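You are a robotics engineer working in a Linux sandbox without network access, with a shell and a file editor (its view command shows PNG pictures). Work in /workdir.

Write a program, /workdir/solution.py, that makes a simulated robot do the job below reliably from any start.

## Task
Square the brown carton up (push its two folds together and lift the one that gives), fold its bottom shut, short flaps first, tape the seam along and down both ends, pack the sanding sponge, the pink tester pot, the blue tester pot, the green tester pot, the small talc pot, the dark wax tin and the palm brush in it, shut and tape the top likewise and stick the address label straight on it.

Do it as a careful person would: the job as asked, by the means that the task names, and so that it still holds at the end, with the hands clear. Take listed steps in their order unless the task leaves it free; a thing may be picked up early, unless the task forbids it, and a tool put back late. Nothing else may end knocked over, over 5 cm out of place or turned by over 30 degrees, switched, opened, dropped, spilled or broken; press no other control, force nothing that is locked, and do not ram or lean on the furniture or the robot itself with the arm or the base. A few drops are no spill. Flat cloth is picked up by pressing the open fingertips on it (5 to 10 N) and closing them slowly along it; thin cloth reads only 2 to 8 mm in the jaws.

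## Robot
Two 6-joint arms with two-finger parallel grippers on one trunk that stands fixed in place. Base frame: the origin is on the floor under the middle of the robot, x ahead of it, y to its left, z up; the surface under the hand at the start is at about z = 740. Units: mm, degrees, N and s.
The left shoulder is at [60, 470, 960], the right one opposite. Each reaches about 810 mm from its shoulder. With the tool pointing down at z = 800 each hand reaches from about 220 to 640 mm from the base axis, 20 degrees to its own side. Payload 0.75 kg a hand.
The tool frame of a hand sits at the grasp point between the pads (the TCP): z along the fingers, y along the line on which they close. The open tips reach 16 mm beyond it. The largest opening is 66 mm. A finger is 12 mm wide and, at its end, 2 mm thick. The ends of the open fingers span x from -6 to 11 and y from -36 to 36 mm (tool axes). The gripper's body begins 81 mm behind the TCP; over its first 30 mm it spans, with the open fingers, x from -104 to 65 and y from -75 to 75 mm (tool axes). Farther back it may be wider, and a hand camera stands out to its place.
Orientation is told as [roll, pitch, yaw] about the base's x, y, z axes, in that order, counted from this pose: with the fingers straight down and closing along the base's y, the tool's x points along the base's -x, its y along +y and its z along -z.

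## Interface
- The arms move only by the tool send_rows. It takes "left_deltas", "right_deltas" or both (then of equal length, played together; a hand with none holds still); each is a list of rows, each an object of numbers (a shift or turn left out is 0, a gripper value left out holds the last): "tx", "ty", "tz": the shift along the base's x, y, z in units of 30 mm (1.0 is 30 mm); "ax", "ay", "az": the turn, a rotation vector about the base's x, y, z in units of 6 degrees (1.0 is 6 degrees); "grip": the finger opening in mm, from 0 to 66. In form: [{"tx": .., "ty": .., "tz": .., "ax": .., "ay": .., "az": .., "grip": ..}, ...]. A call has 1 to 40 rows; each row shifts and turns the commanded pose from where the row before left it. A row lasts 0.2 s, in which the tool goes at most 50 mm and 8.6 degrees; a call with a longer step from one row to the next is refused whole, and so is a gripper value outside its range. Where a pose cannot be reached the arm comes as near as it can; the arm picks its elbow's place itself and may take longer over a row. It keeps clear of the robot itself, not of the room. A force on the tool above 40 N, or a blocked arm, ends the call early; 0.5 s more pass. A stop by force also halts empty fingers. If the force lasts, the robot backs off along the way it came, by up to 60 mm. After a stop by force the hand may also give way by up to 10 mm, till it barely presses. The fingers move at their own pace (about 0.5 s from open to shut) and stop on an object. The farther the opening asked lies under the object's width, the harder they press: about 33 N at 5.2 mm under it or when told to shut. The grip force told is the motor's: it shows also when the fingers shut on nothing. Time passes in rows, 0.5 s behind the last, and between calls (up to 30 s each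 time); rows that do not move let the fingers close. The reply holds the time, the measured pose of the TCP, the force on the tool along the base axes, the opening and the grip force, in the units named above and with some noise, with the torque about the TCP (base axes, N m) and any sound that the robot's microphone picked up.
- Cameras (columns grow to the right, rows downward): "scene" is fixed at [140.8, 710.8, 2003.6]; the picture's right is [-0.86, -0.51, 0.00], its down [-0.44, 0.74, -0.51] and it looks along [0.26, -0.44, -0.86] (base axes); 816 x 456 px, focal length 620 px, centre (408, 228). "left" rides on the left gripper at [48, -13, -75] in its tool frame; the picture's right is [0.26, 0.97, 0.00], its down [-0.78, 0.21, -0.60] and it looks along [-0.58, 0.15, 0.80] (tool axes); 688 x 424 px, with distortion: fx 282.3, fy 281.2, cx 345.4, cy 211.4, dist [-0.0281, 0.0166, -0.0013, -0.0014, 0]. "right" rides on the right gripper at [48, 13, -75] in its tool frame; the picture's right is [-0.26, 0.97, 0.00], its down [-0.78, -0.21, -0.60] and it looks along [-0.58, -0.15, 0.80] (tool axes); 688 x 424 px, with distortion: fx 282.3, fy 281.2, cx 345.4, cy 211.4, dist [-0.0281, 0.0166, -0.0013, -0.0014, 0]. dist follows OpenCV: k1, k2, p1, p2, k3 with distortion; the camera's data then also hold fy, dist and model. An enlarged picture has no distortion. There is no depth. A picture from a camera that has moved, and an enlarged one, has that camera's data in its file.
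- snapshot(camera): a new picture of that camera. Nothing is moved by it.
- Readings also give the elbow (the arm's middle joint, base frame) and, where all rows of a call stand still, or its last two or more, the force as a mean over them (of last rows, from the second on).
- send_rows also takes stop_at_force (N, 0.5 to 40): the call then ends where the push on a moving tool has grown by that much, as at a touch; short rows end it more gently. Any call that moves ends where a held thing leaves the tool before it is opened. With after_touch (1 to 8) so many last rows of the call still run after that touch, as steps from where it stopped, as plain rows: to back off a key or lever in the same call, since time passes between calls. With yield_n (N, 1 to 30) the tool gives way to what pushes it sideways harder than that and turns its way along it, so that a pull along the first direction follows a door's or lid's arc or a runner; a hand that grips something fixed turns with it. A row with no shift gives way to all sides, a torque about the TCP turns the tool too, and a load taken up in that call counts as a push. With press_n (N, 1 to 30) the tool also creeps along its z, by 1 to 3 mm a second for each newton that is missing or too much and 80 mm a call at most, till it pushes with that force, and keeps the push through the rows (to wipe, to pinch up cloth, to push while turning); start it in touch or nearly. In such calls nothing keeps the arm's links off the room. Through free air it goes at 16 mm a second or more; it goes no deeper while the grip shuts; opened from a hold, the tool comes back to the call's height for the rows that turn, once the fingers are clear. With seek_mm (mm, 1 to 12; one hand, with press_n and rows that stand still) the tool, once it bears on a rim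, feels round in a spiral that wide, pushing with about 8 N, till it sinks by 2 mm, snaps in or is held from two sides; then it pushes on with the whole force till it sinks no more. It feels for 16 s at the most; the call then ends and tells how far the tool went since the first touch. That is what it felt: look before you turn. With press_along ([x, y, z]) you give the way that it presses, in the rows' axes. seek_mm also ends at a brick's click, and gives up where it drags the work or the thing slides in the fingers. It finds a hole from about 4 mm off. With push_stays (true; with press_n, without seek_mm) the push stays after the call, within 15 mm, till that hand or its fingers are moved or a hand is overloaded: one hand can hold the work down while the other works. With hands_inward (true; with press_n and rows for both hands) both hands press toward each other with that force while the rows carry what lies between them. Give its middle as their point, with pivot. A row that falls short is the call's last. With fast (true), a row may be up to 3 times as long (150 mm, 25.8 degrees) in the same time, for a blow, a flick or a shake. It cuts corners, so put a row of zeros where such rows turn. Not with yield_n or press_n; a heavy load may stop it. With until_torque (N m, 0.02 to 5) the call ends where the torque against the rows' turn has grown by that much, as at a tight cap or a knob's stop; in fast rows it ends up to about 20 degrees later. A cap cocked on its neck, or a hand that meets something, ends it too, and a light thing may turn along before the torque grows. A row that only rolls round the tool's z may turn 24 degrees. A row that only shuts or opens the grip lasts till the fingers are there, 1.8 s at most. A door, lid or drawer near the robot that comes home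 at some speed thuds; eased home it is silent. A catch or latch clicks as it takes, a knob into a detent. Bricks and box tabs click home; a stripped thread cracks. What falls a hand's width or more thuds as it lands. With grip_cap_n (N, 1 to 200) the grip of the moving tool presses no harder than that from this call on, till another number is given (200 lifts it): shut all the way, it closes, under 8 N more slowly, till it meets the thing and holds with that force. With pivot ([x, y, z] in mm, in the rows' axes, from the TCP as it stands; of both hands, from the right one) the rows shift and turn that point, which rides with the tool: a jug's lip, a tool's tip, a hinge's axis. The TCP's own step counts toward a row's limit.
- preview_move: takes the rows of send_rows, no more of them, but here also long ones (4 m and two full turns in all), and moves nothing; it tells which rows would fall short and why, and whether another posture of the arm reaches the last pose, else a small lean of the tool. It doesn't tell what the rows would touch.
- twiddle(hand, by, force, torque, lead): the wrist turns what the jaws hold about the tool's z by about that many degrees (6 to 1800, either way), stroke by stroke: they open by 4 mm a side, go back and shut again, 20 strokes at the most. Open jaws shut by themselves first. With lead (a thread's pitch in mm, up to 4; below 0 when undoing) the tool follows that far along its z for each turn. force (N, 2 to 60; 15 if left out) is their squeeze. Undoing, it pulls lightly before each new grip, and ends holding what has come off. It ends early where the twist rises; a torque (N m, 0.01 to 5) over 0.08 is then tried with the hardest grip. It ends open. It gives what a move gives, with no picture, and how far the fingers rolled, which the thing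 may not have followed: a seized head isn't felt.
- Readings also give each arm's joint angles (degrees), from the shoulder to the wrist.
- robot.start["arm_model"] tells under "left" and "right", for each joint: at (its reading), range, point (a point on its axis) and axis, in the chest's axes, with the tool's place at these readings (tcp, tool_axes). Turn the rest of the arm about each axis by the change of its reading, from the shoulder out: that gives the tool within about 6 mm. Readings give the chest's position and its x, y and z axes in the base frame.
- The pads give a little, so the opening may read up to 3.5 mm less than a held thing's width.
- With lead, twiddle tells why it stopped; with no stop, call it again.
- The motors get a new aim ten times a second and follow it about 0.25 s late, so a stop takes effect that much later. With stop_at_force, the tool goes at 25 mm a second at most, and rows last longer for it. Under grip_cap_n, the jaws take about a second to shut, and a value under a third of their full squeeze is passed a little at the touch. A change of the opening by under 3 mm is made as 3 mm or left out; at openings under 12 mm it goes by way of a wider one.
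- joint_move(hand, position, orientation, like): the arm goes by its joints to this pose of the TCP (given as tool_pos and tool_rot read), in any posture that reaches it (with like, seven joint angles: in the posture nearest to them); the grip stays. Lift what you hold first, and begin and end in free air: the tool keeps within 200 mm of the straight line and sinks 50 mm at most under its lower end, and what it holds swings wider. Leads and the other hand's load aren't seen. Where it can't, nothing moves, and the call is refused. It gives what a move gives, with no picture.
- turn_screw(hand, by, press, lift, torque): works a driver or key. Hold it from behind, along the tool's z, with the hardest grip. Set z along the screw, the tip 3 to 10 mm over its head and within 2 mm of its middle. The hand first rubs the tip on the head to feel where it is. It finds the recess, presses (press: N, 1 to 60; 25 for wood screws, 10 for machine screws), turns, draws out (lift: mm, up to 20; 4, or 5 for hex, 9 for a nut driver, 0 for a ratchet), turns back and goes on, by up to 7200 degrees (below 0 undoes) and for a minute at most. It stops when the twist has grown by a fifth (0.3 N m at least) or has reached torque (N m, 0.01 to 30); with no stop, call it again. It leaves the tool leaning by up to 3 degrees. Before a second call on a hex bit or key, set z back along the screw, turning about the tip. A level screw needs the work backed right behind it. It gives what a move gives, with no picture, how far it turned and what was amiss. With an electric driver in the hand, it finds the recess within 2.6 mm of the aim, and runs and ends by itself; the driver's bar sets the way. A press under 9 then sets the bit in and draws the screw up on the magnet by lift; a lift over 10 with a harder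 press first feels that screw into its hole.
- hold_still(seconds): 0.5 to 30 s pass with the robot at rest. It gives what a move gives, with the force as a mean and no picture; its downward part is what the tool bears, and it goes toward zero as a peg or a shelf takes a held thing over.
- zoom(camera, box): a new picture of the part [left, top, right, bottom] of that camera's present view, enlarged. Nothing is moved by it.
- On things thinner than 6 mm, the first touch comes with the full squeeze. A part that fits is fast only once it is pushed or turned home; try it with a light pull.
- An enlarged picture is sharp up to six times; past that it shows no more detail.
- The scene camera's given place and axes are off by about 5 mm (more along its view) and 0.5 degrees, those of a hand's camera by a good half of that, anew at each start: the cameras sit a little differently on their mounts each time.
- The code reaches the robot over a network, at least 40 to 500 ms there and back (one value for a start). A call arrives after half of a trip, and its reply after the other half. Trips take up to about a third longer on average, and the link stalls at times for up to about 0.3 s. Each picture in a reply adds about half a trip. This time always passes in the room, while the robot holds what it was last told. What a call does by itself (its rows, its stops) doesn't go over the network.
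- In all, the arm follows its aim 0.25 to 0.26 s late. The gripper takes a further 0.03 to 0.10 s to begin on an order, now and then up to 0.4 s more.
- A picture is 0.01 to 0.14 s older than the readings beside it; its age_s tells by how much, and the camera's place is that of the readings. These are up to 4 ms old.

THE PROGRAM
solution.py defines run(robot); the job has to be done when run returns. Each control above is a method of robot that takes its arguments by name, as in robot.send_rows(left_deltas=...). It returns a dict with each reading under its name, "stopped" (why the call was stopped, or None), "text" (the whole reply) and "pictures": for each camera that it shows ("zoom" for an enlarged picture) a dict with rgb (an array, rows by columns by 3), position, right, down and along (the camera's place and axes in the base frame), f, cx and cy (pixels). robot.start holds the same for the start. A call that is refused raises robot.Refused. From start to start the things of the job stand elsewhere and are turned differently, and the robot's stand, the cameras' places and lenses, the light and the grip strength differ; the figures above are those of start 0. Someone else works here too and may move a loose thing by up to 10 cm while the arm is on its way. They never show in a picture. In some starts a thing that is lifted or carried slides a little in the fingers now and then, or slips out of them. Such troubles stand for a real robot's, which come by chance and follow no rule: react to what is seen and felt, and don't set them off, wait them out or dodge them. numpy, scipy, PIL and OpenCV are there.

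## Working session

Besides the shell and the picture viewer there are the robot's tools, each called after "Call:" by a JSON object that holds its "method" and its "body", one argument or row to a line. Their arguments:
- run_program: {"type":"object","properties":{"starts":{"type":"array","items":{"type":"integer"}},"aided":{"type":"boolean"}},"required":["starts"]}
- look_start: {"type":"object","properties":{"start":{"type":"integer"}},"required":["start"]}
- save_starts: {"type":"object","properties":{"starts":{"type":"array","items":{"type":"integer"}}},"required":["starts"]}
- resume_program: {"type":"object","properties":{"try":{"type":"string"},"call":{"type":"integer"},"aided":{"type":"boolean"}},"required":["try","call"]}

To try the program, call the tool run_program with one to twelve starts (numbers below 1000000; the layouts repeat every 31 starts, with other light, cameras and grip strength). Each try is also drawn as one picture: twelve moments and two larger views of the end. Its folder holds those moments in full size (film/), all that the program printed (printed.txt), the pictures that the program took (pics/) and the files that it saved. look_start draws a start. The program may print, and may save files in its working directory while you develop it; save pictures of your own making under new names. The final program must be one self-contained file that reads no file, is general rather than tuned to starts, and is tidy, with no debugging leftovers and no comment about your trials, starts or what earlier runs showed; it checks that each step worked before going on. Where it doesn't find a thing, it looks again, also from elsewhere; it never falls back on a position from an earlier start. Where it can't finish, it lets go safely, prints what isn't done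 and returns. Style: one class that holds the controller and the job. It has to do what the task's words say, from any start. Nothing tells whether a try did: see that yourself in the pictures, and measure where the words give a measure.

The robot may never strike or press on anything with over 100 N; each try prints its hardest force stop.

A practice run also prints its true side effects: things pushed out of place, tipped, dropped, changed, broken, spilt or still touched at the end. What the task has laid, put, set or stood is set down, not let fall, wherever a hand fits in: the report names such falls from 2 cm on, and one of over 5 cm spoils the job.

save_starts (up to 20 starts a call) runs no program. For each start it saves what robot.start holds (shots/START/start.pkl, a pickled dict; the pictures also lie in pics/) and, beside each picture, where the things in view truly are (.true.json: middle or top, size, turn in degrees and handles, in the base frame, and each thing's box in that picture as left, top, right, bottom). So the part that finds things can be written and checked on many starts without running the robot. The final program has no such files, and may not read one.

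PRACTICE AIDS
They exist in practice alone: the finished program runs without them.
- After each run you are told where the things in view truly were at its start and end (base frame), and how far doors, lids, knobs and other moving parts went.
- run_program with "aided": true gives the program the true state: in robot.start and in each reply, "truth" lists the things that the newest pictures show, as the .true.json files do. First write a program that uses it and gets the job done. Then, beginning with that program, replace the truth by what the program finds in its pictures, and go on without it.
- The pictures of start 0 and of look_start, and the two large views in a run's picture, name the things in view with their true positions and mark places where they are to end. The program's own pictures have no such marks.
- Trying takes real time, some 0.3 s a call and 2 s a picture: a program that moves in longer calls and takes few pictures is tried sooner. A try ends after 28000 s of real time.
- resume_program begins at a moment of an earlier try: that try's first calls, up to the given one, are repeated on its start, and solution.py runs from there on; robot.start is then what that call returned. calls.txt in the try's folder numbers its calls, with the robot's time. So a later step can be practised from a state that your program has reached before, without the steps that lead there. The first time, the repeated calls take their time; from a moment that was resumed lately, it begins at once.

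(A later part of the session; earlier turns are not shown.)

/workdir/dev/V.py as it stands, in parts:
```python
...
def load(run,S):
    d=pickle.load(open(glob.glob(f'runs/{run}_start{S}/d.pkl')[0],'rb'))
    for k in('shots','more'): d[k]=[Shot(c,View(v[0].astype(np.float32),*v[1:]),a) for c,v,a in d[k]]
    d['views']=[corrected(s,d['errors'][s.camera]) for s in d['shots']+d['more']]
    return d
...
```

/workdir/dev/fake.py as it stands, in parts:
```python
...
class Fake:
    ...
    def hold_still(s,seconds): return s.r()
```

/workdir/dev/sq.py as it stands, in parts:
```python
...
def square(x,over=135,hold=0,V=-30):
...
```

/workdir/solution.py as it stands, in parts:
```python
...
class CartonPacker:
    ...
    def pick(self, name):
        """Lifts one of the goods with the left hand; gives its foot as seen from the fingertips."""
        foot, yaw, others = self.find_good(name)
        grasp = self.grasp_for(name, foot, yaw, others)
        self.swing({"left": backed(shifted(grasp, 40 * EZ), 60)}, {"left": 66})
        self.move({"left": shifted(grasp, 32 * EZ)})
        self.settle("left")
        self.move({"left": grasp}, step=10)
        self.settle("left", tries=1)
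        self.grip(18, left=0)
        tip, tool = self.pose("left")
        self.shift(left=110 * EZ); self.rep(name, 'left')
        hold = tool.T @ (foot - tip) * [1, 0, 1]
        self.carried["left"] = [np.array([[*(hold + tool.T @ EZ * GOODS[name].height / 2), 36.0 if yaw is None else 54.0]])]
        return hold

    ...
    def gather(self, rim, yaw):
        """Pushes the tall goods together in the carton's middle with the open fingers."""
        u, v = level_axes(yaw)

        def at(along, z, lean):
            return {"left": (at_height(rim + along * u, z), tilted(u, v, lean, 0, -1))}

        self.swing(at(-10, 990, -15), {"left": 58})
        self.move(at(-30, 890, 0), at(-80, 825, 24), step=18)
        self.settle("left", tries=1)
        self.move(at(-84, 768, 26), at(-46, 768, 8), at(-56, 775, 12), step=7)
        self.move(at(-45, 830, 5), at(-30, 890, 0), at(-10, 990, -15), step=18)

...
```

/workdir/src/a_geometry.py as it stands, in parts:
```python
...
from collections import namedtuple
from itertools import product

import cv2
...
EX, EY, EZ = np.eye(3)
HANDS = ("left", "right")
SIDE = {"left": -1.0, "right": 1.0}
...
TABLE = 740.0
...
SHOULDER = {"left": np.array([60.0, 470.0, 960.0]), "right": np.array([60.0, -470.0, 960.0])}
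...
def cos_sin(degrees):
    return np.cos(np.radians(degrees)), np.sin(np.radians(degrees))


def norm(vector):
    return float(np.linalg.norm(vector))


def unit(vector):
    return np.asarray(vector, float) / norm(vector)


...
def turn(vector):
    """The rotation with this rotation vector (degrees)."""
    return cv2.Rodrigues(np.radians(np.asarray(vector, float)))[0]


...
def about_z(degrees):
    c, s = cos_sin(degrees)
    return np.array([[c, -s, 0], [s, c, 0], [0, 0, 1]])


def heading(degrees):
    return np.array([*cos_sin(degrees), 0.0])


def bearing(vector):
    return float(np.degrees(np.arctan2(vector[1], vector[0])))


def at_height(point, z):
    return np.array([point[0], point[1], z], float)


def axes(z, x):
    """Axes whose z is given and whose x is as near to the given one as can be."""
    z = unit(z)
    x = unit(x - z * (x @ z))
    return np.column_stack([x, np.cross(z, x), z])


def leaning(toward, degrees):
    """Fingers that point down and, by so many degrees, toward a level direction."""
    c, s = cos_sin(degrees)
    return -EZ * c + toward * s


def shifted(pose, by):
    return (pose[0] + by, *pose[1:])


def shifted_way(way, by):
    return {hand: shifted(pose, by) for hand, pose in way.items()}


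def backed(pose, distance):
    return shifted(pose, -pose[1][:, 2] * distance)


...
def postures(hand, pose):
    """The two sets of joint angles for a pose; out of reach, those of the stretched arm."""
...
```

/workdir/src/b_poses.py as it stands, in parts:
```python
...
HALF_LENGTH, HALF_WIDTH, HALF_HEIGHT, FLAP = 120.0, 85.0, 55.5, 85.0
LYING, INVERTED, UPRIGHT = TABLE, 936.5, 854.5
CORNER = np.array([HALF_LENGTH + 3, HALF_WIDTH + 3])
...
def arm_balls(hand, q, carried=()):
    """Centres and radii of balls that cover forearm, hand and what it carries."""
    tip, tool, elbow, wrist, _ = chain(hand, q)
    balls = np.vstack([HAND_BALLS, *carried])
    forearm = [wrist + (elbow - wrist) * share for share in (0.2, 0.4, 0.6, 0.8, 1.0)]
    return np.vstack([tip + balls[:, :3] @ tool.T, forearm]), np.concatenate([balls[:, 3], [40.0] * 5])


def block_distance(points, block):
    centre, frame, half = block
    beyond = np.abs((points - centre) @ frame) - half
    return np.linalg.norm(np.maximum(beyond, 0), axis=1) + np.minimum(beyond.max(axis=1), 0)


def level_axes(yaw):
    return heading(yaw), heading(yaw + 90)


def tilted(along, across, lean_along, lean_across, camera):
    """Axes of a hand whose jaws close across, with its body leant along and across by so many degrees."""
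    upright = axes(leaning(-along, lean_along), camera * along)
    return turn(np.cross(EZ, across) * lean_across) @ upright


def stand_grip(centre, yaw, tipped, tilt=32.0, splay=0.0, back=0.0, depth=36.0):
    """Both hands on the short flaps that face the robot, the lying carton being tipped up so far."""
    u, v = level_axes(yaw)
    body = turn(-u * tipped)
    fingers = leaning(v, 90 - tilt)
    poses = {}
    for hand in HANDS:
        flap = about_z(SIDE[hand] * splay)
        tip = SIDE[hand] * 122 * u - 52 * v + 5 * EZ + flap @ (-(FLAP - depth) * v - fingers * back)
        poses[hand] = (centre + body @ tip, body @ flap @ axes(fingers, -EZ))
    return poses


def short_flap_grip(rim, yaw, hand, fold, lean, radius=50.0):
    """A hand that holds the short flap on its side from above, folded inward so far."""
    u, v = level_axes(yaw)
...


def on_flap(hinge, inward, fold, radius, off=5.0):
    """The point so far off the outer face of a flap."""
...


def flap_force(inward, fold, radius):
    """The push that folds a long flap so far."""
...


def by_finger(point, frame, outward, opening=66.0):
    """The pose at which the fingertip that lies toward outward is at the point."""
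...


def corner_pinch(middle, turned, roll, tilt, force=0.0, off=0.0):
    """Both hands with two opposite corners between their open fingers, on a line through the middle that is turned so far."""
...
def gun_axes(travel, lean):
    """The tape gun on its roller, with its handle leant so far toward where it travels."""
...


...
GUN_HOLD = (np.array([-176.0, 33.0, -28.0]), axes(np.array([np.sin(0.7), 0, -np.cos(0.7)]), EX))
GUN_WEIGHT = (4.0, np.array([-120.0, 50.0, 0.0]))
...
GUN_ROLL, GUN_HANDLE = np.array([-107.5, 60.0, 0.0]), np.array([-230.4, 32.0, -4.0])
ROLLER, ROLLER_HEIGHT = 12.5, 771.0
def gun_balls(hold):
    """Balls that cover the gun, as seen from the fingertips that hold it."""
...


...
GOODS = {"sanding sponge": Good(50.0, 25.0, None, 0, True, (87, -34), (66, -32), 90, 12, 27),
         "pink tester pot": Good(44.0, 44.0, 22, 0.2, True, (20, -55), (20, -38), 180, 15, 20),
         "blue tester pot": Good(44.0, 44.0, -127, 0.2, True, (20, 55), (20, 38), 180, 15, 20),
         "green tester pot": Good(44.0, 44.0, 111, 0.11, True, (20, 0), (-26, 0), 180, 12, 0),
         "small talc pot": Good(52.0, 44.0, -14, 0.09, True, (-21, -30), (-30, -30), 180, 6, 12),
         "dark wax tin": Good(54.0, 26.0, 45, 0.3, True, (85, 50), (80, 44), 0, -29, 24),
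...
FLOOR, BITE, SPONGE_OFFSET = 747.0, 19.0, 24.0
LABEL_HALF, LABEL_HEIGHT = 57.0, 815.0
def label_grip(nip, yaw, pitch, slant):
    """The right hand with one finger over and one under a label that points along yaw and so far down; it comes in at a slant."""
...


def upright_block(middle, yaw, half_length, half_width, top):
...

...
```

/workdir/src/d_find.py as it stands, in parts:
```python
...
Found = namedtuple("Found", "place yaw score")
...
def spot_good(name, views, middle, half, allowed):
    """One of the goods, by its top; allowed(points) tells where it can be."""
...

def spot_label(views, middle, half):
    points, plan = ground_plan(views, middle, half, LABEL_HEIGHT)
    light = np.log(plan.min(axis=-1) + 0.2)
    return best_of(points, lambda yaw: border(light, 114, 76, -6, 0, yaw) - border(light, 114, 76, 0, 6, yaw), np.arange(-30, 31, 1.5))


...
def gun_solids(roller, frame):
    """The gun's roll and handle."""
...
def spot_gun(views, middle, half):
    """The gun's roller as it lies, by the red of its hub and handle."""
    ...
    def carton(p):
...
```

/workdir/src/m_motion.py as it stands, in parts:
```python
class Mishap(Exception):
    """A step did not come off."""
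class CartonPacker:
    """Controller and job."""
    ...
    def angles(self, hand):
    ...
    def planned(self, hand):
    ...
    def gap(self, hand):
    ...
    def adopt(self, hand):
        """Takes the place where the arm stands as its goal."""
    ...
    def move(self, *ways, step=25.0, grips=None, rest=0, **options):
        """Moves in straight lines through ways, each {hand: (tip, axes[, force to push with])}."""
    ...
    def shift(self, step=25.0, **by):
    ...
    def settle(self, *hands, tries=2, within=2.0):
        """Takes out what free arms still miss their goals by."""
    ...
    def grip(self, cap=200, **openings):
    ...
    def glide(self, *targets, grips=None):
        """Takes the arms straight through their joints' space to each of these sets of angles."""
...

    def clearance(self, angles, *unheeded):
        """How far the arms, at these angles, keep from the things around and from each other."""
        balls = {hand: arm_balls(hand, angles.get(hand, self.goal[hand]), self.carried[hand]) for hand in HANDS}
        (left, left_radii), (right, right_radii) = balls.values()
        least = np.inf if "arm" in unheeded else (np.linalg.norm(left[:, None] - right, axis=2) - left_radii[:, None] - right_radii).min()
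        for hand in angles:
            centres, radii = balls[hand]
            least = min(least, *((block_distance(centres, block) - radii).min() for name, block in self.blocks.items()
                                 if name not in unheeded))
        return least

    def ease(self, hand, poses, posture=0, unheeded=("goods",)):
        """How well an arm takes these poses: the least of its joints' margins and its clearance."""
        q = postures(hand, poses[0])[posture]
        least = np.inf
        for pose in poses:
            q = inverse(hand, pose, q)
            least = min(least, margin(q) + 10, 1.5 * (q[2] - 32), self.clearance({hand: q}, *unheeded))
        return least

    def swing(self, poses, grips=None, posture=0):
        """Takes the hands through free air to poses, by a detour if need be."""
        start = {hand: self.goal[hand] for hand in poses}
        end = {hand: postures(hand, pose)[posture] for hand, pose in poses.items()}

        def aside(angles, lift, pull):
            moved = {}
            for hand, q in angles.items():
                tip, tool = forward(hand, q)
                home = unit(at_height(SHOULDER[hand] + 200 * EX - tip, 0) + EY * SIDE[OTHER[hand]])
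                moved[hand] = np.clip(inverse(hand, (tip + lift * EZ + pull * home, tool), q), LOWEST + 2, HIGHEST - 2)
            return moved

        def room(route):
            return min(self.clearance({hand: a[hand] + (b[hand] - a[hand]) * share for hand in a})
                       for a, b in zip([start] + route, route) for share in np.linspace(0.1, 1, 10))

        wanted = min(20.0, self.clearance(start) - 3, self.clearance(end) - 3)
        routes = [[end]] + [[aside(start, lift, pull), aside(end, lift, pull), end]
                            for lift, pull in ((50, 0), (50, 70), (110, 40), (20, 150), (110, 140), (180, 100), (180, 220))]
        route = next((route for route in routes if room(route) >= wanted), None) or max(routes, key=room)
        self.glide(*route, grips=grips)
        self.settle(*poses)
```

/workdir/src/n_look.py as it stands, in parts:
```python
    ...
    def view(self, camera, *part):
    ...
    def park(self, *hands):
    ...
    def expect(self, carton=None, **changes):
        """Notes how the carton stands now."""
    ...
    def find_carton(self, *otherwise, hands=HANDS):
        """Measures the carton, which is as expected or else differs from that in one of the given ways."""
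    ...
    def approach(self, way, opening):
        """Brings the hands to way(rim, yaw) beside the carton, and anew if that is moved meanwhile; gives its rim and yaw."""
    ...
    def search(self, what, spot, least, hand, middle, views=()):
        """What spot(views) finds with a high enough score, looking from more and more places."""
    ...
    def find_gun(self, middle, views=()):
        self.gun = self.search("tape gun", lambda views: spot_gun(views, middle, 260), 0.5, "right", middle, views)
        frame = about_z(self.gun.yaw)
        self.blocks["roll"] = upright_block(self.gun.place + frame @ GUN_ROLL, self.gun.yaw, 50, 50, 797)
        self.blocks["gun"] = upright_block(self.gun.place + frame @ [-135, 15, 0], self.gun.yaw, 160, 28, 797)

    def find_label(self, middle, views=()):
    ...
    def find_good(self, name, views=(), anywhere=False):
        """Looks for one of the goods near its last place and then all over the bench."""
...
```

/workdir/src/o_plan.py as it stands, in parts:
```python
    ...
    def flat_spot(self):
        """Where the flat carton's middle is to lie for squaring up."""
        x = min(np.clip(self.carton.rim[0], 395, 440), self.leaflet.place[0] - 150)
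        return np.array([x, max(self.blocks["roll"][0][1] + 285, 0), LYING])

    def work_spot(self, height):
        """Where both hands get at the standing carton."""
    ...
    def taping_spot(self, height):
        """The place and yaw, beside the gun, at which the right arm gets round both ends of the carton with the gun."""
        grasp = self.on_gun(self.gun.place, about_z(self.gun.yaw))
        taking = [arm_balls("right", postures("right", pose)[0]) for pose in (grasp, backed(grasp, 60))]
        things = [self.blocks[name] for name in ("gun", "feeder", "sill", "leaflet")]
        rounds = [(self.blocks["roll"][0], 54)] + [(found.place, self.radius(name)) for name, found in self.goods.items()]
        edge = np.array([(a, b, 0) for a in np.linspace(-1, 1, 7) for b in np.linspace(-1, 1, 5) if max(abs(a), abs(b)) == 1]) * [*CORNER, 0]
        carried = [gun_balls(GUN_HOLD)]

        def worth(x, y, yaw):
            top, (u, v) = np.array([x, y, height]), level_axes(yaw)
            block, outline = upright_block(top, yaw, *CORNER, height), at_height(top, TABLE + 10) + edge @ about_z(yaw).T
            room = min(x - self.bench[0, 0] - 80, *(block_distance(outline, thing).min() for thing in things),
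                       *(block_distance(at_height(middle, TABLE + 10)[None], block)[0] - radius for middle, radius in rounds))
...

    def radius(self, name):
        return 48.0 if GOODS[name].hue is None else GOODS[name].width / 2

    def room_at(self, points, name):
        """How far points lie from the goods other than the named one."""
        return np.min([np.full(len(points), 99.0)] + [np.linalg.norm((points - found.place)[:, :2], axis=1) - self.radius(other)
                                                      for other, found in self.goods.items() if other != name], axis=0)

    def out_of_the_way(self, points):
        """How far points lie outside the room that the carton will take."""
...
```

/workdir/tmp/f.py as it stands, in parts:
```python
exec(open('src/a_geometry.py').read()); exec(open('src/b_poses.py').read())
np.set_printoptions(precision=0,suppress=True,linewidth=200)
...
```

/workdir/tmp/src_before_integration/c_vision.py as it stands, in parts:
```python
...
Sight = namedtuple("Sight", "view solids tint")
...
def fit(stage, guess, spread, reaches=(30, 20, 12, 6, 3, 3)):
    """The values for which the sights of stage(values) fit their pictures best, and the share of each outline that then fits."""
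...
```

```bash
cd /workdir
cat > src/p_fold.py <<'E'

    # ---- Squaring up and standing ----

    def drag_flat(self):
        """Slides the flat carton under two fingertips to where the hands get at its folds."""
        spot = self.flat_spot()

        def fingers(rim, yaw, up=60.0, force=np.zeros(3)):
            tips = {hand: rim + SIDE[hand] * 150 * heading(yaw) + (11 + up) * EZ for hand in HANDS}
            return {hand: (tip, reaching(hand, tip, 14), force) for hand, tip in tips.items()}

        for _ in range(3):
            if norm(self.carton.rim - spot) < 14 and abs(self.carton.yaw + 90) < 4:
                return
            rim, yaw = self.approach(fingers, 0)
            down, pull = -10 * EZ, 2 * unit(spot - rim)
            self.move(fingers(rim, yaw, 0), fingers(rim, yaw, 0, down), step=10, rest=1)
            self.move(fingers(rim, yaw, 0, down + pull), fingers(spot, -90, 0, down + pull), step=8, rest=2)
            self.dev_rep('dragged')
            self.move(fingers(spot, -90, 0), fingers(spot, -90, 80), step=15)
            self.expect(rim=spot, yaw=-90.0)
            self.find_carton()

    def push_folds(self):
        """Pushes the two folds together, lifts the one that gives and bends the walls past square."""
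        start = self.carton.skew

        def folds(rim, yaw, angle, slide=0.0):
            u, v = level_axes(yaw)
            front = rim - 30 * v + (slide - HALF_WIDTH * cos_sin(start)[0]) * u
            return front - 124 * u, front + 122 * u + 170 * (cos_sin(angle)[0] * u + cos_sin(angle)[1] * EZ * (angle > 10))

        def beside(rim, yaw, up=70.0):
            (u, v), (left, right) = level_axes(yaw), folds(rim, yaw, start)
            return {"left": (left - 15 * u + up * EZ, axes(leaning(u, 14), u)), "right": (right + 16 * u + up * EZ, tilted(-v, u, 8, 20, 1))}

        rim, yaw = self.approach(beside, 0)
        u, v = level_axes(yaw)
        self.move(beside(rim, yaw, 18), step=15)
        self.settle(*HANDS)
        self.move(beside(rim, yaw, 0), step=6)

        def push(force, angle, slide=0.0, lean=14.0, roll=0.0, lift=0.0):
            left, right = folds(rim, yaw, angle, slide)
            squeeze = unit(right - left) * force
            return {"left": (left, axes(leaning(u, lean), u) @ about_z(roll), squeeze - 4 * EZ),
                    "right": (right, tilted(-v, u, 8, 20, 1), EZ * lift - squeeze)}

        self.move(push(0, start), push(6, start), step=8, rest=2)
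        self.dev_rep('touch')
        for force in (12, 16, 20, 23, 26, 29) if start < 10 else ():
            self.move(push(force, start, lift=force / 3), rest=3)
            self.dev_rep(force)
            if self.pose("right")[0][2] > TABLE + 22:
                break
        rising = ((14, 14), (10, 22, 5), (7, 35, 20, 22), (5, 50, 45, 32, 90))
        self.move(*(push(*args) for args in rising if args[1] > min(start, 49)), step=8)
        self.dev_see('50')
        middle = rim + (110 - HALF_WIDTH * cos_sin(start)[0]) * u

        def bend(angle, levelled, lean):
            c, s = cos_sin(angle)
            tip = turn(v * np.degrees(np.arctan2(170 * s, 240 + 170 * c)) * levelled)
            left, right = tip @ (-240 * u), tip @ (170 * (c * u + s * EZ))
            hinge = middle - 30 * v - u * ((left + right) @ u) / 2
            return {"left": (hinge + left - 2 * u + 2 * EZ, axes(leaning(u, lean), -v), 2 * u),
                    "right": (hinge + right - 4 * EZ, tilted(-v, u, 0, 10, 1), -2 * u)}

        self.move(*(bend(*args) for args in ((60, .5, 35), (75, .8, 38), (90, 1, 40), (105, 1, 45), (120, 1, 50), (135, 1, 55))), step=8, rest=20)
        self.dev_see('over')
        self.move(*(bend(*args) for args in ((120, .9, 55), (105, .6, 55), (95, .3, 55), (85, .1, 50), (75, 0, 50), (60, 0, 50))), step=10)
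        self.shift(left=-20 * u + 25 * EZ, right=40 * u + 50 * EZ)
        self.shift(left=-20 * u + 130 * EZ, right=20 * u + 30 * EZ)
        self.expect(rim=middle, skew=85.0)

    def square_up(self):
        if self.carton.skew < 10:
            for name in GOODS:
                if min(self.out_of_the_way(middle[None])[0] - radius for middle, radius in discs(name, self.goods[name])) < 0:
                    self.relocate(name)
            self.park("left")
            self.find_carton()
            self.drag_flat()
        if self.carton.skew < 72:
            self.push_folds()
        self.find_carton({"skew": 55.0}, {"skew": 25.0}, {"skew": 2.0})
        if self.carton.skew < 72:
            raise Mishap("the carton has not stayed square")

    def stand(self):
        """Takes the lying carton by the short flaps that face the robot and stands it on its other end."""
        spot, up = self.work_spot(INVERTED), (HALF_WIDTH + 4.5) * EZ

        def tipping(rim, yaw, tilt):
            for tipped in range(0, 91, 15):
                share, (c, s) = tipped / 90, cos_sin(tipped)
                middle = at_height(rim + (spot - rim) * share, TABLE + 140 * s + 88 * c + 25)
                yield stand_grip(middle, yaw + (-90 - yaw) * share, tipped, tilt, 20 * share)

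        def worth(tilt):
            ways = [stand_grip(self.carton.rim + up, self.carton.yaw, 0, tilt), *tipping(*self.carton[:2], tilt)]
            return min(20, *(self.ease(hand, [way[hand] for way in ways], 0, ("goods", "carton", "arm")) for hand in HANDS))

        tilt = max((32, 36, 40, 44, 48, 52), key=worth)
        self.dev_log('tilt', tilt, worth(tilt))
        rim, yaw = self.approach(lambda rim, yaw: shifted_way(stand_grip(rim + up, yaw, 0, 55, back=90), 50 * EZ), 56)
        self.move(stand_grip(rim + up, yaw, 0, tilt, back=65))
        self.settle(*HANDS)
        self.move(stand_grip(rim + up, yaw, 0, tilt), step=12)
        self.settle(*HANDS, tries=1)
        self.pinch_flaps()
        self.set_down = self.lower_carton
        self.move(*tipping(rim, yaw, tilt), step=15)
        self.settle(*HANDS)
        self.lower_carton()
        self.grip(left=30, right=30)
        middle = spot - HALF_HEIGHT * EZ
        self.move(stand_grip(middle, -90, 90, 22, 5), stand_grip(middle, -90, 90, 7, 5, depth=-25), step=15, grips=dict.fromkeys(HANDS, 40))
        self.expect(Carton(spot, -90.0, 90.0, np.array([-8.0, -8.0, 0, 0])))
        self.find_carton({"rim": at_height(spot, LYING)})
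        if self.carton.rim[2] != INVERTED:
            raise Mishap("the carton has not stayed on its end")

    def pinch_flaps(self):
        self.grip(left=0, right=0)
        self.dev_rep('pinched')
        if not all(1.2 < self.gap(hand) < 9 for hand in HANDS):
            raise Mishap("a hand has missed its flap")

    def lower_carton(self):
        self.set_down = None
        depth = min(self.pose(hand)[0][2] for hand in HANDS) - TABLE - 60
        self.move({hand: shifted(self.planned(hand), -min(depth, 60) * EZ) for hand in HANDS}, step=4, stop_at_force=8)

    # ---- Folding ----

    def carry_by_short_flaps(self):
        """Takes the standing carton by its short flaps to the work spot and keeps hold of them; gives that spot."""
        spot = self.work_spot(self.carton.rim[2])

        def both(rim, yaw, fold=-10.0, radius=115.0):
            return {hand: short_flap_grip(rim, yaw, hand, fold, -20, radius) for hand in HANDS}

        rim, yaw = self.approach(both, 56)
        self.move(both(rim, yaw, -3, 50), step=12)
        self.settle(*HANDS, tries=1)
        self.pinch_flaps()
        carrying = [both(rim + (spot - rim) * share + 5 * EZ, yaw + (-90 - yaw) * share, -3, 50) for share in (0, 0.5, 1)]
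        self.move(*carrying, both(spot, -90, -3, 50), step=15)
        self.expect(rim=spot, yaw=-90.0)
        return spot

    def crease_short_flaps(self):
        """Starts the crease of each short flap while the other hand steadies the carton."""
        spot = self.carry_by_short_flaps()

        def hold(hand, fold, radius=50.0):
            return {hand: short_flap_grip(spot, -90, hand, fold, -20, radius)}

        self.move({**hold("left", 15), **hold("right", -14)})
        for hand in HANDS:
            self.move(*(hold(hand, fold) for fold in (15, 30, 42, 18)), step=10)
            self.grip(**{hand: 30})
            self.move(hold(hand, 18, 110), shifted_way(hold(hand, -20, 110), 30 * EZ - 40 * SIDE[hand] * EY), step=20)
        self.expect(folds=np.array([10.0, 10.0, 0, 0]))
        self.find_carton()

    def tuck_short_flaps(self):
        """Bends both short flaps so far in that they spring back no higher than level."""
        splay = np.clip(-min(self.carton.folds[:2]), 0, 30)

        def push(rim, yaw, fold=-splay, lean=35.0, off=50.0, lift=75.0):
            inward = {hand: -SIDE[hand] * heading(yaw) for hand in HANDS}
            return {hand: (on_flap(rim - HALF_LENGTH * way + (lift - 3.5) * EZ, way, fold, 62, off), axes(leaning(way, lean), way))
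                    for hand, way in inward.items()}

        rim, yaw = self.approach(push, 40)
        bends = [push(rim, yaw, fold, lean, 6, 0)
                 for fold, lean in ((15, 35), (30, 33), (50, 30), (70, 30), (90, 30), (110, 25), (125, 18), (140, 10), (150, 5), (158, 0))]
        self.move(push(rim, yaw, lift=20), push(rim, yaw, off=24, lift=0), step=15)
        self.settle(*HANDS)
        self.move(*bends, step=8)
        self.reading = self.robot.hold_still(seconds=25)
        self.dev_rep('tucked')
        self.dev_see('in')
        self.move(*bends[-2:3:-1], push(rim, yaw, 70, 30, 25, 0), push(rim, yaw, 50, 30, 25, 60), step=15)
        longs = self.carton.folds[2:]
        self.expect(folds=np.array([90, 90, *longs]))
        self.find_carton({"folds": np.array([30, 90, *longs])}, {"folds": np.array([90, 30, *longs])})
        if min(self.carton.folds[:2]) < 55:
            raise Mishap("a short flap has sprung up again")

    def shut_long_flaps(self):
        """Carries the carton by its long flaps to the gun, folds them, and leaves the left hand on both across the seam."""
        spot, new_yaw = self.taping_spot(self.carton.rim[2])
        splays = np.clip(-self.carton.folds[2:], -30, 30)

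        def hold(rim, yaw, radius=110.0, out=1.4):
            u, v = level_axes(yaw)
            return {"left": (rim + (HALF_WIDTH + out * splays[1]) * v - 45 * u + radius * EZ, tilted(-u, v, 20, 0, 1)),
                    "right": (rim - (HALF_WIDTH + out * splays[0]) * v + 58 * u + (radius + 15) * EZ, tilted(u, v, 20, 0, -1))}

        rim, yaw = self.approach(hold, 56)
        self.move(hold(rim, yaw, 60, 1.2), hold(rim, yaw, 32, 0.6), step=12)
        self.settle(*HANDS, tries=1)
        self.pinch_flaps()
        carrying = [hold(rim + (spot - rim) * share + 2 * EZ, yaw + (new_yaw - yaw) * share**0.6, 32, 0) for share in np.linspace(0, 1, 9)]
        self.move(hold(rim, yaw, 32, 0), *carrying, hold(spot, new_yaw, 32, 0), step=15)
        self.settle(*HANDS, tries=1)
        self.expect(rim=spot, yaw=new_yaw)
        self.dev_see('carried')
        u, v = level_axes(new_yaw)
        holding, splay = self.planned("left"), max(splays[0], 0)

        def near(fold, radius=70.0, off=3.0, effort=1.0):
            push = flap_force(v, fold, radius) * effort
            return {"right": (on_flap(spot - HALF_WIDTH * v + 20 * u, v, fold, radius, off), tilted(u, v, 25, -17, -1), push),
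                    "left": (*holding, -v * (push @ v))}

        def far(fold, lean, radius, opening, effort=1.0):
            point = on_flap(spot + HALF_WIDTH * v - 45 * u, -v, fold, radius, 3)
            return {"left": (*by_finger(point, tilted(-u, v, 20, -lean, 1), v, opening), flap_force(-v, fold, radius) * effort)}

        self.grip(right=40)
        self.move(near(0, 105, 0, 0), near(0, 105, 30 + splay, 0), near(0, 70, 20 + splay, 0), step=15)
        self.grip(right=0)
        self.settle("right")
        self.move(*(near(fold) for fold in (0, 15, 30, 45, 60, 75, 90)), step=8)
        self.move({"right": (*self.planned("right"), -18 * EZ)}, rest=2)
        self.dev_see('pressed')
        self.move(far(20, 20, 32, 6, 0), far(35, 35, 32, 6, 0), step=8)
        self.grip(left=28)
        self.move(far(25, 20, 70, 28, 0), step=12)
        self.move(*(far(fold, lean, 71, 28) for fold, lean in ((40, 15), (55, 10), (72, 5), (90, 0))), step=8)
        self.move({"left": (*self.planned("left"), -24 * EZ), "right": self.planned("right")}, rest=2)
        self.shift(right=80 * EZ + 30 * u - 40 * v)
        self.dev_see('shut')
        self.dev_rep('shut')
        self.expect(folds=np.full(4, 90.0))
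        self.find_carton({"folds": np.array([90, 90, 45.0, 90])}, hands=("right",))
        if min(self.carton.folds[2:]) < 72 or abs(self.pose("left")[0][2] - spot[2] - 3) > 14:
            raise Mishap("the long flaps are not down")
E
cat > src/q_tape.py <<'E'

    # ---- Taping ----

    def on_gun(self, roller, frame):
        """The right hand's pose that puts the gun it holds there."""
        return roller + frame @ self.gun_hold[0], frame @ self.gun_hold[1]

    def hold_gun(self, hold):
        self.gun_hold = place, frame = hold
        self.lever["right"] = -frame.T @ place
        self.load["right"] = (GUN_WEIGHT[0], frame.T @ (GUN_WEIGHT[1] - place))
        self.carried["right"] = [gun_balls(hold)]

    def take_gun(self):
        """Takes the gun by its handle, as near to the roll as the fingers go."""
        for _ in range(3):
            before = self.gun.place
            self.find_gun(before - 130 * heading(self.gun.yaw))
            grasp = self.on_gun(self.gun.place, about_z(self.gun.yaw))
            self.swing({"right": shifted(backed(grasp, 70), 70 * EZ)}, {"right": 46})
            seen = spot_gun([self.view("right"), self.view("scene", grasp[0], 260)], grasp[0], 260)
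            self.dev_found('tape gun', seen)
            if norm(seen.place - self.gun.place) < 15 or seen.score < 0.5:
                break
        along = heading(self.gun.yaw)
        self.move({"right": backed(grasp, 60)})
        self.settle("right")
        self.move({"right": shifted(grasp, 8 * EZ - 3 * along)}, step=12)
        self.settle("right")
        self.move({"right": shifted(grasp, EZ)}, step=4)
        self.grip(right=0)
        self.dev_rep('gun', 'right')
        if not 10 < self.gap("right") < 26:
            raise Mishap("the hand has missed the gun's handle")
        self.gun_rest, self.set_down = self.planned("right"), self.return_gun
        self.hold_gun(GUN_HOLD)
        del self.blocks["roll"], self.blocks["gun"]
        self.move({"right": shifted(self.gun_rest, 30 * EZ)}, {"right": shifted(self.gun_rest, 150 * EZ - 30 * EY)}, step=15)

    def return_gun(self):
        self.set_down = None
        if self.gap("right") > 8:
            self.swing({"right": shifted(self.gun_rest, 150 * EZ - 30 * EY)})
            self.move({"right": shifted(self.gun_rest, 35 * EZ)})
            self.settle("right")
            self.move({"right": shifted(self.gun_rest, 2 * EZ)}, step=4)
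        self.lever["right"], self.load["right"], self.carried["right"], self.gun_hold = np.zeros(3), None, [], GUN_HOLD
        self.move({"right": self.planned("right")}, rest=2)
        self.grip(right=46)
        self.move({"right": backed(self.planned("right"), 70)}, step=12)
        self.shift(right=100 * EZ)
        self.note_gun(self.gun)

    def gauge_gun(self):
        """Measures how the gun sits in the hand."""
        (tip, tool), (place, frame) = self.pose("right"), self.gun_hold
        views = [self.view(hand) for hand in HANDS] + [self.view("scene", tip, 200)]

        def hold(p):
            return place + p[:3], turn(p[3:]) @ frame

        def stage(p):
            body = tool @ hold(p)[1].T
            return [Sight(view, gun_solids(tip - body @ hold(p)[0], body), brownness) for view in views]

        values, shares = fit(stage, np.zeros(6), [3, 1, 3, 1.5, 6, 1.5], (14, 10, 6, 3, 3))
        self.dev_gauge(views, values, shares)
        self.hold_gun(hold(values))
        self.dev_gun('gauged')

    def tape(self):
        """Runs the gun up the far end, along the seam and down the near end; tells whether the strip is whole."""
        top, (u, v) = self.carton.rim + 3.5 * EZ, level_axes(self.carton.yaw)
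        wall, depth = CORNER[0] + ROLLER, 60.0

        def at(along, up, lean, inward=0.0, down=0.0, aside=0.0):
            return {"right": (*self.on_gun(top + along * u + aside * v + up * EZ, gun_axes(-u, lean)), inward * u - down * EZ)}

        self.swing(at(wall + 36, 20, 8, aside=-60))
        self.move(at(wall + 30, -40, 4))
        self.settle("right")
        self.gauge_gun()
        self.move(at(wall + 16, -52, 4), step=10)
        self.settle("right")
        self.sounds.clear()
        self.move(at(wall, -52, 4), at(wall, -52, 4, -7), step=6, rest=3)
        self.dev_gun('press')
        self.move(at(wall, -12, 4, -7), at(wall, 0, 4, -5), at(wall, 12, 4, -2), at(wall - 3, 24, 4), at(wall - 20, 27, 4), step=5)
        self.settle("right")
        self.dev_gun('above')
        self.move(at(wall - 20, 18, 4, 0, 2), at(wall - 20, ROLLER, 4, -1, 8), step=4, rest=1)
        self.dev_gun('landed')
        self.move(at(wall - 28, ROLLER, 5, -1, 16), at(50, ROLLER, 10, -1, 16), step=8, rest=2)
        self.dev_gun('50')
        steady = (top + 60 * v + 10 * u, tilted(-u, v, 20, 35, 1))
        self.move({"left": self.planned("left")})
        self.shift(left=25 * EZ)
        self.move({"left": shifted(steady, 20 * EZ - 30 * u)}, grips={"left": 0})
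        self.move({"left": shifted(steady, 20 * EZ)}, {"left": steady}, {"left": (*steady, -22 * EZ)}, step=6, rest=2)
        self.move(at(0, ROLLER, 20, -1, 13), at(-95, ROLLER, 48, -1, 12), step=8, rest=2)
        self.dev_gun('-95')
        self.move(at(-116, ROLLER, 49, -1, 9), at(-126, ROLLER + 2, 49), at(-wall - 4, ROLLER, 50), step=5)
        self.settle("right")
        self.dev_gun('past')
        self.move(at(-wall - 4, -12, 52), step=4)
        self.settle("right", tries=1)
        self.move(at(-wall, -12, 54, 7), step=4, rest=2)
        self.dev_gun('below')
        self.move(at(-wall, -depth, 54, 7), step=5, rest=2)
        tip, tool = self.pose("right")
        depth += np.clip((tip + tool @ self.lever["right"] - top)[2] + depth, 0, 12)
        self.move(at(-wall, -depth, 54, 7), step=5, rest=1)
        self.dev_gun('down')
        whole = "snap" not in self.sounds and self.sounds.count("rip") >= 6
        for out, lean in ((0, 48), (0, 43), (3, 38)):
            if "snap" not in self.sounds:
                self.move(at(-wall - out, -depth, lean, 4), step=5, rest=2)
        self.move(at(-wall - 35, -depth + 10, 38), at(-wall - 35, 45, 25), step=12)
        self.dev_gun('off')
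        self.move({"left": self.planned("left")})
        self.shift(left=100 * EZ + 120 * v)
        self.move(at(-60, 60, 10, aside=-60))
        return whole

    def seal(self):
        """Shuts the long flaps and tapes them."""
        if min(self.carton.folds[:2]) < 55:
            self.tuck_short_flaps()
        self.shut_long_flaps()
        self.take_gun()
        whole = self.tape()
        self.return_gun()
        self.dev_log('taped', whole, self.sounds)
        self.find_carton(*({"folds": np.array([90, 90, *longs], float)} for longs in ((50, 50), (50, 90), (90, 50))))
        if not whole or min(self.carton.folds[2:]) < 78:
            raise Mishap("the tape has not taken")
E
cat > src/r_turn.py <<'E'

    # ---- Turning over ----

    def turn_over(self):
        """Takes two opposite corners between the open fingers, rolls the carton over and sets it on its bottom."""
        spot, last = self.work_spot(UPRIGHT), -80.0
        high, down = at_height(spot, 950), at_height(spot, TABLE + 78)
        rim, yaw = self.approach(lambda rim, yaw: shifted_way(corner_pinch(rim - 74.5 * EZ, yaw - bearing(CORNER), 0, 35, off=65), 30 * EZ), 50)
        low, first = rim - 74.5 * EZ, yaw - bearing(CORNER)
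        self.move(corner_pinch(low, first, 0, 25, off=45))
        self.settle(*HANDS)
        self.move(corner_pinch(low, first, 0, 25), corner_pinch(low, first, 0, 25, 14), step=6, rest=2)
        self.grip(12, left=40, right=40)
        self.dev_rep('pinched')
        self.set_down = self.lower_carton
        self.move(corner_pinch(low + 25 * EZ, first, 0, 25, 14), step=10)
        self.move(corner_pinch(high, last, 0, 0, 14), step=10)
        self.dev_see('up')
        for roll in (60, 120, 180):
            self.move(corner_pinch(high, last, roll, 0, 14), step=15)
        self.dev_see('180')
        self.move(corner_pinch(high - 60 * EZ, last, 180, 25, 14), corner_pinch(down + 15 * EZ, last, 180, 32, 14), step=10)
        self.move(corner_pinch(down - 10 * EZ, last, 180, 32, 12), step=4)
        self.set_down = None
        self.dev_see('down')
        self.move(corner_pinch(down - 10 * EZ, last, 180, 32), grips=dict.fromkeys(HANDS, 54), grip_cap_n=200)
        self.move(corner_pinch(down, last, 180, 32, off=40), shifted_way(corner_pinch(down, last, 180, 45, off=75), 120 * EZ), step=15)
        self.expect(Carton(spot, last - bearing(CORNER), 90.0, np.zeros(4)))
        self.find_carton({"rim": at_height(spot, INVERTED), "yaw": last + bearing(CORNER), "folds": np.full(4, 90.0)})
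        if self.carton.rim[2] != UPRIGHT:
            raise Mishap("the carton is not on its bottom")
E
cat > src/s_pack.py <<'E'

    # ---- Packing ----

    def spread_flaps(self):
        """Bends all four flaps of the upright carton outward to a funnel."""
        spot = self.carry_by_short_flaps()
        u, v = level_axes(-90.0)

        def both(fold, radius=50.0):
            return {hand: short_flap_grip(spot, -90, hand, fold, -20, radius) for hand in HANDS}

        def push(fold, off=4.0, lift=0.0):
            return {hand: (on_flap(spot - SIDE[hand] * HALF_WIDTH * v + lift * EZ, -SIDE[hand] * v, fold, 62, off),
                           tilted(SIDE[hand] * u, v, 35, 0, -1)) for hand in HANDS}

        self.move(both(-25), both(-50), step=10, rest=15)
        self.move(both(-24), step=10)
        self.grip(left=30, right=30)
        self.move(both(-24, 120), step=20)
        self.swing(push(0, 12, 70), dict.fromkeys(HANDS, 0))
        self.move(push(0, 12), step=15)
        self.settle(*HANDS)
        self.move(push(15), push(35), push(55), step=8, rest=15)
        self.move(push(35), push(15), push(10, 4, 90), step=15)
        self.expect(folds=np.full(4, -20.0))
        self.find_carton()

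    def grasp_for(self, name, leans):
        """The left hand's best pose on one of the goods, with a lean among the given ones, and how easy it is."""
        good, found = GOODS[name], self.goods[name]

        def rated(turned, lean):
            tip = found.place - BITE * EZ + heading(turned) * (SPONGE_OFFSET if good.hue is None else 0)
            frame = tilted(heading(turned), heading(turned + 90), lean, 0, 1)
            fingers = tip + np.outer([-38, 38], frame[:, 1])
            room = min(self.room_at(fingers, name).min(), block_distance(fingers, self.blocks["carton"]).min() + 4)
            ease = self.ease("left", [backed((tip + 40 * EZ, frame), 60), (tip, frame)], 0, ("goods", "carton", "arm"))
            body = self.clearance({"left": postures("left", (tip, frame))[0]}, "goods", "arm")
            return 0.5 * min(ease, 50) + 2 * min(room, 20) - 0.5 * abs(lean - leans[0]) + 3 * min(ease - 20, body, 0), ease, (tip, frame)

        turns = (found.yaw, found.yaw + 180) if good.hue is None else range(0, 360, 15)
        return max((rated(turned, lean) for turned in turns for lean in leans), key=lambda rating: rating[0])[1:]

    def pick(self, name, leans):
        """Lifts one of the goods with the left hand; gives its foot as seen from the fingertips."""
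        good = GOODS[name]
        for _ in range(3):
            _, grasp = self.grasp_for(name, leans)
            self.swing({"left": backed(shifted(grasp, 40 * EZ), 50)}, {"left": 66})
            seen = spot_good(name, [self.view("left")], self.goods[name].place, 160, self.may_hold_goods)
            self.dev_found(name, seen)
            if norm(seen.place - self.goods[name].place) < 15 and seen.score > 0.2:
                break
            self.find_good(name)
        self.move({"left": shifted(grasp, 30 * EZ)})
        self.settle("left")
        self.move({"left": grasp}, step=10)
        self.settle("left", tries=1)
        self.grip(18, left=0)
        tip, tool = self.pose("left")
        hold = tool.T @ (at_height(self.goods[name].place, TABLE) - tip) * [1, 0, 1]
        self.carried["left"] = [np.array([[*(hold + tool.T @ EZ * good.height / 2), 54.0 if good.hue is None else 36.0]])]
        self.set_down = lambda: self.put_down(name, grasp)
        self.shift(left=110 * EZ)
        self.dev_rep(name, 'left')
        self.check_held(name)
        return hold

    def check_held(self, name):
        if self.gap("left") < 0.55 * GOODS[name].width:
            self.carried["left"], self.set_down = [], None
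            raise Mishap(f"the {name} is not in the hand")

    def put_down(self, name, grasp):
        """Stands what the left hand holds on the bench, with the hand at this pose."""
        self.set_down = None
        self.swing({"left": shifted(grasp, 90 * EZ)})
        self.move({"left": shifted(grasp, 14 * EZ)}, step=15)
        self.settle("left")
        self.move({"left": shifted(grasp, -2 * EZ)}, step=4, rest=1)
        self.grip(left=GOODS[name].width + 10)
        self.carried["left"] = []
        self.move({"left": shifted(grasp, 35 * EZ)}, {"left": backed(shifted(grasp, 60 * EZ), 40)}, step=12)

    def relocate(self, name):
        """Moves one of the goods to a free place that the left hand reaches well."""
        self.find_good(name)
        self.pick(name, (10, -10, 25, -25, 38, -38))
        found, (tip, frame) = self.goods[name], shifted(self.planned("left"), -110 * EZ)
        places = np.array([(x, y, found.place[2]) for x in np.arange(max(self.bench[0, 0] + 45, 235), self.bench[1, 0] - 50, 12)
                           for y in np.arange(self.bench[1, 1] - 500, self.bench[1, 1] - 25, 12)])
        options = []
        for spin in range(0, 360, 30):
            parts = discs(name, Found(places, found.yaw + spin, 0))
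            room = np.min([np.minimum(self.room_at(middles, name), 3 * (self.out_of_the_way(middles) - radius) + 20 + radius) - radius
                           for middles, radius in parts], axis=0)
            worth = np.minimum(room, 34) - 0.05 * np.abs(np.linalg.norm((places - SHOULDER["left"])[:, :2], axis=1) - 340)
            for k in np.argsort(-worth)[:40:5]:
                pose = (places[k] + about_z(spin) @ (tip - found.place), about_z(spin) @ frame)
                fingers = pose[0] + np.outer([-1, 1], pose[1][:, 1]) * (GOODS[name].width / 2 + 10)
                ease = self.ease("left", [shifted(pose, 90 * EZ), pose], 0, ("goods", "arm"))
                options.append((worth[k] + 0.1 * min(ease, 50) + 3 * min(ease - 20, 0) + 2 * min(self.room_at(fingers, name).min() - 15, 0),
                                Found(places[k], found.yaw + spin, found.score), pose))
        _, self.goods[name], pose = max(options, key=lambda option: option[0])
        self.dev_log('relocate', name, found.place, self.goods[name].place, _)
        self.put_down(name, pose)

    def pack(self, name):
        good = GOODS[name]
        leans = good.lean + np.array([0, -10, 10])
        self.find_good(name)
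        if self.grasp_for(name, leans)[0] < 14:
            self.relocate(name)
            self.find_good(name)
        hold = self.pick(name, leans)
        self.find_carton(hands=("right",))
        rim, yaw = self.carton[:2]
        u, v = level_axes(yaw)
        camera, across = level_axes(yaw + good.camera)
        inward = across * (-1 if (good.place[0] * u + good.place[1] * v) @ across > 0 else 1)
        frame = tilted(camera, inward, good.lean, good.tilt, 1)

        def at(place, height):
            foot = at_height(rim + place[0] * u + place[1] * v, FLOOR + good.width / 2 * cos_sin(good.tilt)[1] + height)
            return {"left": (foot - frame @ hold, frame)}

        homeward = unit(at_height(SHOULDER["left"] - rim, 0))
        above = {"left": (at_height(at(good.entry, 110)["left"][0], 1000), turn(np.cross(EZ, homeward) * 15) @ frame)}
        self.swing(above)
        self.check_held(name)
        self.move(at(good.entry, 110), at(good.entry, 60), step=18)
        self.settle("left", tries=1)
        self.move(at(good.entry, 7), step=10)
        self.move(at(good.place, 6), at(good.place, 1), step=6)
        self.dev_rep('placed', 'left')
        self.grip(left=good.width + 8)
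        self.carried["left"], self.set_down = [], None
        del self.goods[name]
        self.move({"left": backed(at(good.place, 4)["left"], 30)}, step=8)
        self.move(at(good.entry, 110), above, step=18)
        self.dev_contents()

    def gather(self):
        """Pushes the tall goods together in the carton's middle with the open fingers."""
        self.find_carton(hands=("right",))
        u, v = level_axes(self.carton.yaw)

        def at(along, z, lean):
            return {"left": (at_height(self.carton.rim + along * u, z), tilted(u, v, lean, 0, -1))}

        self.swing(at(-10, 990, -15), {"left": 58})
        self.move(at(-30, 890, 0), at(-80, 825, 24), step=18)
        self.settle("left", tries=1)
        self.move(at(-84, 768, 26), at(-46, 768, 8), at(-56, 775, 12), step=7)
        self.move(at(-45, 830, 5), at(-30, 890, 0), at(-10, 990, -15), step=18)
        self.dev_contents()
        self.find_carton()
E
cat > src/t_label.py <<'E'

    # ---- Labelling ----

    def label_plan(self):
        """The slant at which to nip the label, and the yaw along the seam at which to lay it."""
        def worth(slant, yaw):
            ahead, along = heading(self.label.yaw), heading(yaw)
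            peeling = [label_grip(self.label.place - back * ahead + up * EZ, self.label.yaw, 25, slant) for back, up in ((46, 0), (150, 40))]
            laying = [label_grip(self.carton.rim - back * along + up * EZ, yaw, 24, slant) for back, up in ((60, 18), (45, 80), (110, 40))]
            return min(25, self.ease("right", peeling, 1, ("goods", "feeder", "arm")) + 10,
                       self.ease("right", laying, 1, ("goods", "carton", "arm"))) - abs(slant) / 8

        plan = max(product(range(-45, 46, 5), (self.carton.yaw, self.carton.yaw + 180)), key=lambda pair: worth(*pair))
        self.dev_log('label plan', plan, worth(*plan))
        return plan

    def peel_label(self, slant):
        """Takes the label by the end that overhangs its feeder and draws it off."""
        middle, yaw, _ = self.label

        def nip(back, up=0.0, pitch=25.0):
            return {"right": label_grip(middle - (LABEL_HALF - 11 + back) * heading(yaw) + up * EZ, yaw, pitch, slant)}

        self.swing(nip(55, 55), {"right": 30}, posture=1)
        self.move(nip(30))
        self.settle("right")
        self.dev_see('before', middle, 120)
        self.move(nip(0), step=6)
        self.settle("right", tries=1)
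        self.grip(right=0)
        self.dev_see('held', middle, 120)
        self.move(nip(40, 12), nip(110, 40, 20), step=5)
        self.move(nip(110, 130, 20), step=15)
        self.dev_see('peeled', middle + [-100, 0, 80], 170)

    def stick_label(self):
        """Lays the label, free end first, along the seam, lets go and dabs it down."""
        self.find_label(self.label.place)
        self.find_carton()
        slant, yaw = self.label_plan()
        self.peel_label(slant)
        ahead, across = level_axes(yaw)
        top = self.carton.rim + 3.5 * EZ - 0.5 * abs(slant) * ahead

        def nip(along, up):
            return {"right": label_grip(top + along * ahead + up * EZ, yaw, 24, slant)}

        def dab(along, aside=0.0, up=0.0, force=0.0):
            tip = top + along * ahead + aside * across + up * EZ
            return {"left": (tip, reaching("left", tip, 25), -force * EZ)}

        self.swing(nip(-30, 130), posture=1)
        self.move(nip(-30, 75), step=15)
        self.settle("right")
        self.move(nip(-32, 50), nip(-38, 30), nip(-43, 14), step=6)
        self.dev_see('laid', top, 170)
        self.swing(dab(35, 0, 60), {"left": 0})
        self.move(dab(35), dab(35, force=10), step=6, rest=2)
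        self.dev_see('pressed', top, 170)
        self.grip(right=12)
        self.move(nip(-75, 12), step=4)
        self.move(nip(-110, 80))
        self.park("right")
        dabs = [(5, 0), (-22, 0), (-48, 0), (-45, 26), (0, 26), (48, 26), (48, -26), (0, -26), (-45, -26)]
        self.move(dab(35), dab(35, 0, 20), step=8)
        for place in dabs:
            self.move(dab(*place, 20), dab(*place), dab(*place, 0, 8), dab(*place), dab(*place, 20), step=8)
        self.shift(left=100 * EZ)
        self.dev_see('done', top, 170)
E
cat > src/u_job.py <<'E'

    # ---- The job ----

    def let_go(self):
        """Sets down what the hands hold, opens them and draws them back."""
        for hand in HANDS:
            self.adopt(hand)
        for ease_off in (lambda: self.set_down and self.set_down(),
                         lambda: self.grip(**{hand: min(self.gap(hand) + 24, 66) for hand in HANDS}),
                         lambda: self.move({hand: backed(self.planned(hand), 45) for hand in HANDS}, step=10),
                         lambda: self.shift(**{hand: max(1040 - self.planned(hand)[0][2], 0) * EZ for hand in HANDS}),
                         lambda: self.park(*HANDS)):
            with suppress(Mishap, self.robot.Refused):
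                ease_off()

    def persist(self, step):
        """Tries a step up to three times; tells whether it came off."""
        for attempt in range(3):
            try:
                if attempt and self.bench is not None:
                    self.find_carton({"folds": np.zeros(4)})
                step()
                return True
            except (Mishap, self.robot.Refused) as mishap:
                print("Trouble:", mishap)
                self.dev_see('trouble')
                self.let_go()
        return False

    def work(self):
        steps = [("find the things", self.survey), ("square the carton up", self.square_up), ("stand it bottom up", self.stand),
                 ("crease the bottom's short flaps", self.crease_short_flaps), ("shut and tape the bottom", self.seal),
                 ("turn the carton over", self.turn_over), ("spread the top's flaps", self.spread_flaps),
                 *((f"pack the {name}", partial(self.pack, name)) for name in GOODS), ("make room for the flaps", self.gather),
                 ("shut and tape the top", self.seal), ("stick the label on", self.stick_label)]
        for number, (_, step) in enumerate(steps):
            if self.dev_skip(number, _): continue
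            if not self.persist(step):
                print("Not done:", "; ".join(what for what, _ in steps[number:]))
                return
        self.park(*HANDS)
        print("Done.")


def run(robot):
    CartonPacker(robot).work()
E
python3 - <<'E'
def sub(f,a,b):
    s=open(f).read(); assert a in s,(f,a); open(f,'w').write(s.replace(a,b))
sub('src/a_geometry.py',"from itertools import product\n","from contextlib import suppress\nfrom functools import partial\nfrom itertools import product\n")
sub('src/b_poses.py','''def stand_grip(''','''def reaching(hand, tip, lean):
    """Axes of a hand whose body leans toward its shoulder, with its camera toward the robot."""
    return axes(leaning(unit(at_height(tip - SHOULDER[hand], 0)), lean), -EX)


def stand_grip(''')
sub('src/d_find.py','''def spot_label(''','''def discs(name, found):
    """Middles and radii of discs that cover one of the goods."""
    if GOODS[name].hue is None:
        return [(found.place + side * 22 * heading(found.yaw), 32.0) for side in (-1, 1)]
    return [(found.place, GOODS[name].width / 2)]


def spot_label(''')
f='src/o_plan.py'
sub(f,'''        x = min(np.clip(self.carton.rim[0], 395, 440), self.leaflet.place[0] - 150)
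        return np.array([x, max(self.blocks["roll"][0][1] + 285, 0), LYING])''','''        x, roll = min(np.clip(self.carton.rim[0], 400, 440), self.leaflet.place[0] - 150), self.blocks["roll"][0]
        return np.array([x, roll[1] + max(282, 248 + np.sqrt(max(76**2 - (roll[0] - x + 38) ** 2, 0))), LYING])''')
sub(f,"[(found.place, self.radius(name)) for name, found in self.goods.items()]","[part for name, found in self.goods.items() for part in discs(name, found)]")
sub(f,'''    def radius(self, name):
        return 48.0 if GOODS[name].hue is None else GOODS[name].width / 2

''','')
sub(f,'''        return np.min([np.full(len(points), 99.0)] + [np.linalg.norm((points - found.place)[:, :2], axis=1) - self.radius(other)
                                                      for other, found in self.goods.items() if other != name], axis=0)''','''        others = [part for other, found in self.goods.items() if other != name for part in discs(other, found)]
        return np.min([np.full(len(points), 99.0)] + [np.linalg.norm((points - middle)[:, :2], axis=1) - radius for middle, radius in others], axis=0)''')
f='src/n_look.py'
sub(f,'''        self.gun = self.search("tape gun", lambda views: spot_gun(views, middle, 260), 0.5, "right", middle, views)
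        frame = about_z(self.gun.yaw)
        self.blocks["roll"] = upright_block(self.gun.place + frame @ GUN_ROLL, self.gun.yaw, 50, 50, 797)
        self.blocks["gun"] = upright_block(self.gun.place + frame @ [-135, 15, 0], self.gun.yaw, 160, 28, 797)
''','''        self.note_gun(self.search("tape gun", lambda views: spot_gun(views, middle, 260), 0.5, "right", middle, views))

    def note_gun(self, gun):
        self.gun = gun
        self.blocks["roll"] = upright_block(gun.place + about_z(gun.yaw) @ GUN_ROLL, gun.yaw, 50, 50, 797)
        self.blocks["gun"] = upright_block(gun.place + about_z(gun.yaw) @ [-135, 15, 0], gun.yaw, 160, 28, 790)
''')
f='src/m_motion.py'
s=open(f).read()
a=s.index('    def clearance(self'); b=s.index('    def ease(self')
s=s[:a]+'''    def clearances(self, angles):
        """How far the arms, at these angles, keep from each other and from each of the things around."""
        balls = {hand: arm_balls(hand, angles.get(hand, self.goal[hand]), self.carried[hand]) for hand in HANDS}
        (left, left_radii), (right, right_radii) = balls.values()
        centres, radii = (np.concatenate([balls[hand][k] for hand in angles]) for k in (0, 1))
        return {"arm": (np.linalg.norm(left[:, None] - right, axis=2) - left_radii[:, None] - right_radii).min(),
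                **{name: (block_distance(centres, block) - radii).min() for name, block in self.blocks.items()}}

    def clearance(self, angles, *unheeded):
        return min(distance for name, distance in self.clearances(angles).items() if name not in unheeded)

'''+s[b:]
a=s.index('        def room(route):'); b=s.index('        self.glide(*route')
s=s[:a]+'''        def distances(angles):
            return np.array(list(self.clearances(angles).values()))

        def room(route):
            return min((distances({hand: a[hand] + (b[hand] - a[hand]) * share for hand in a}) - wanted).min()
                       for a, b in zip([start] + route, route) for share in np.linspace(0.1, 1, 10))

        wanted = np.minimum(20.0, np.minimum(distances(start), distances(end)) - 3)
        routes = [[end]] + [[aside(start, lift, pull), aside(end, lift, pull), end]
                            for lift, pull in ((50, 0), (50, 70), (110, 40), (20, 150), (110, 140), (180, 100), (180, 220))]
        route = next((route for route in routes if room(route) >= 0), None) or max(routes, key=room)
        self.dev_route(room(route), route, start, wanted)
'''+s[b:]
open(f,'w').write(s)
E
grep -n "Refused" -r runs/*/printed.txt | head -3; grep -n "Refused" dev/*.py | head
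```

```text
runs/002_start9/printed.txt:2:['Refused', 'start']
```

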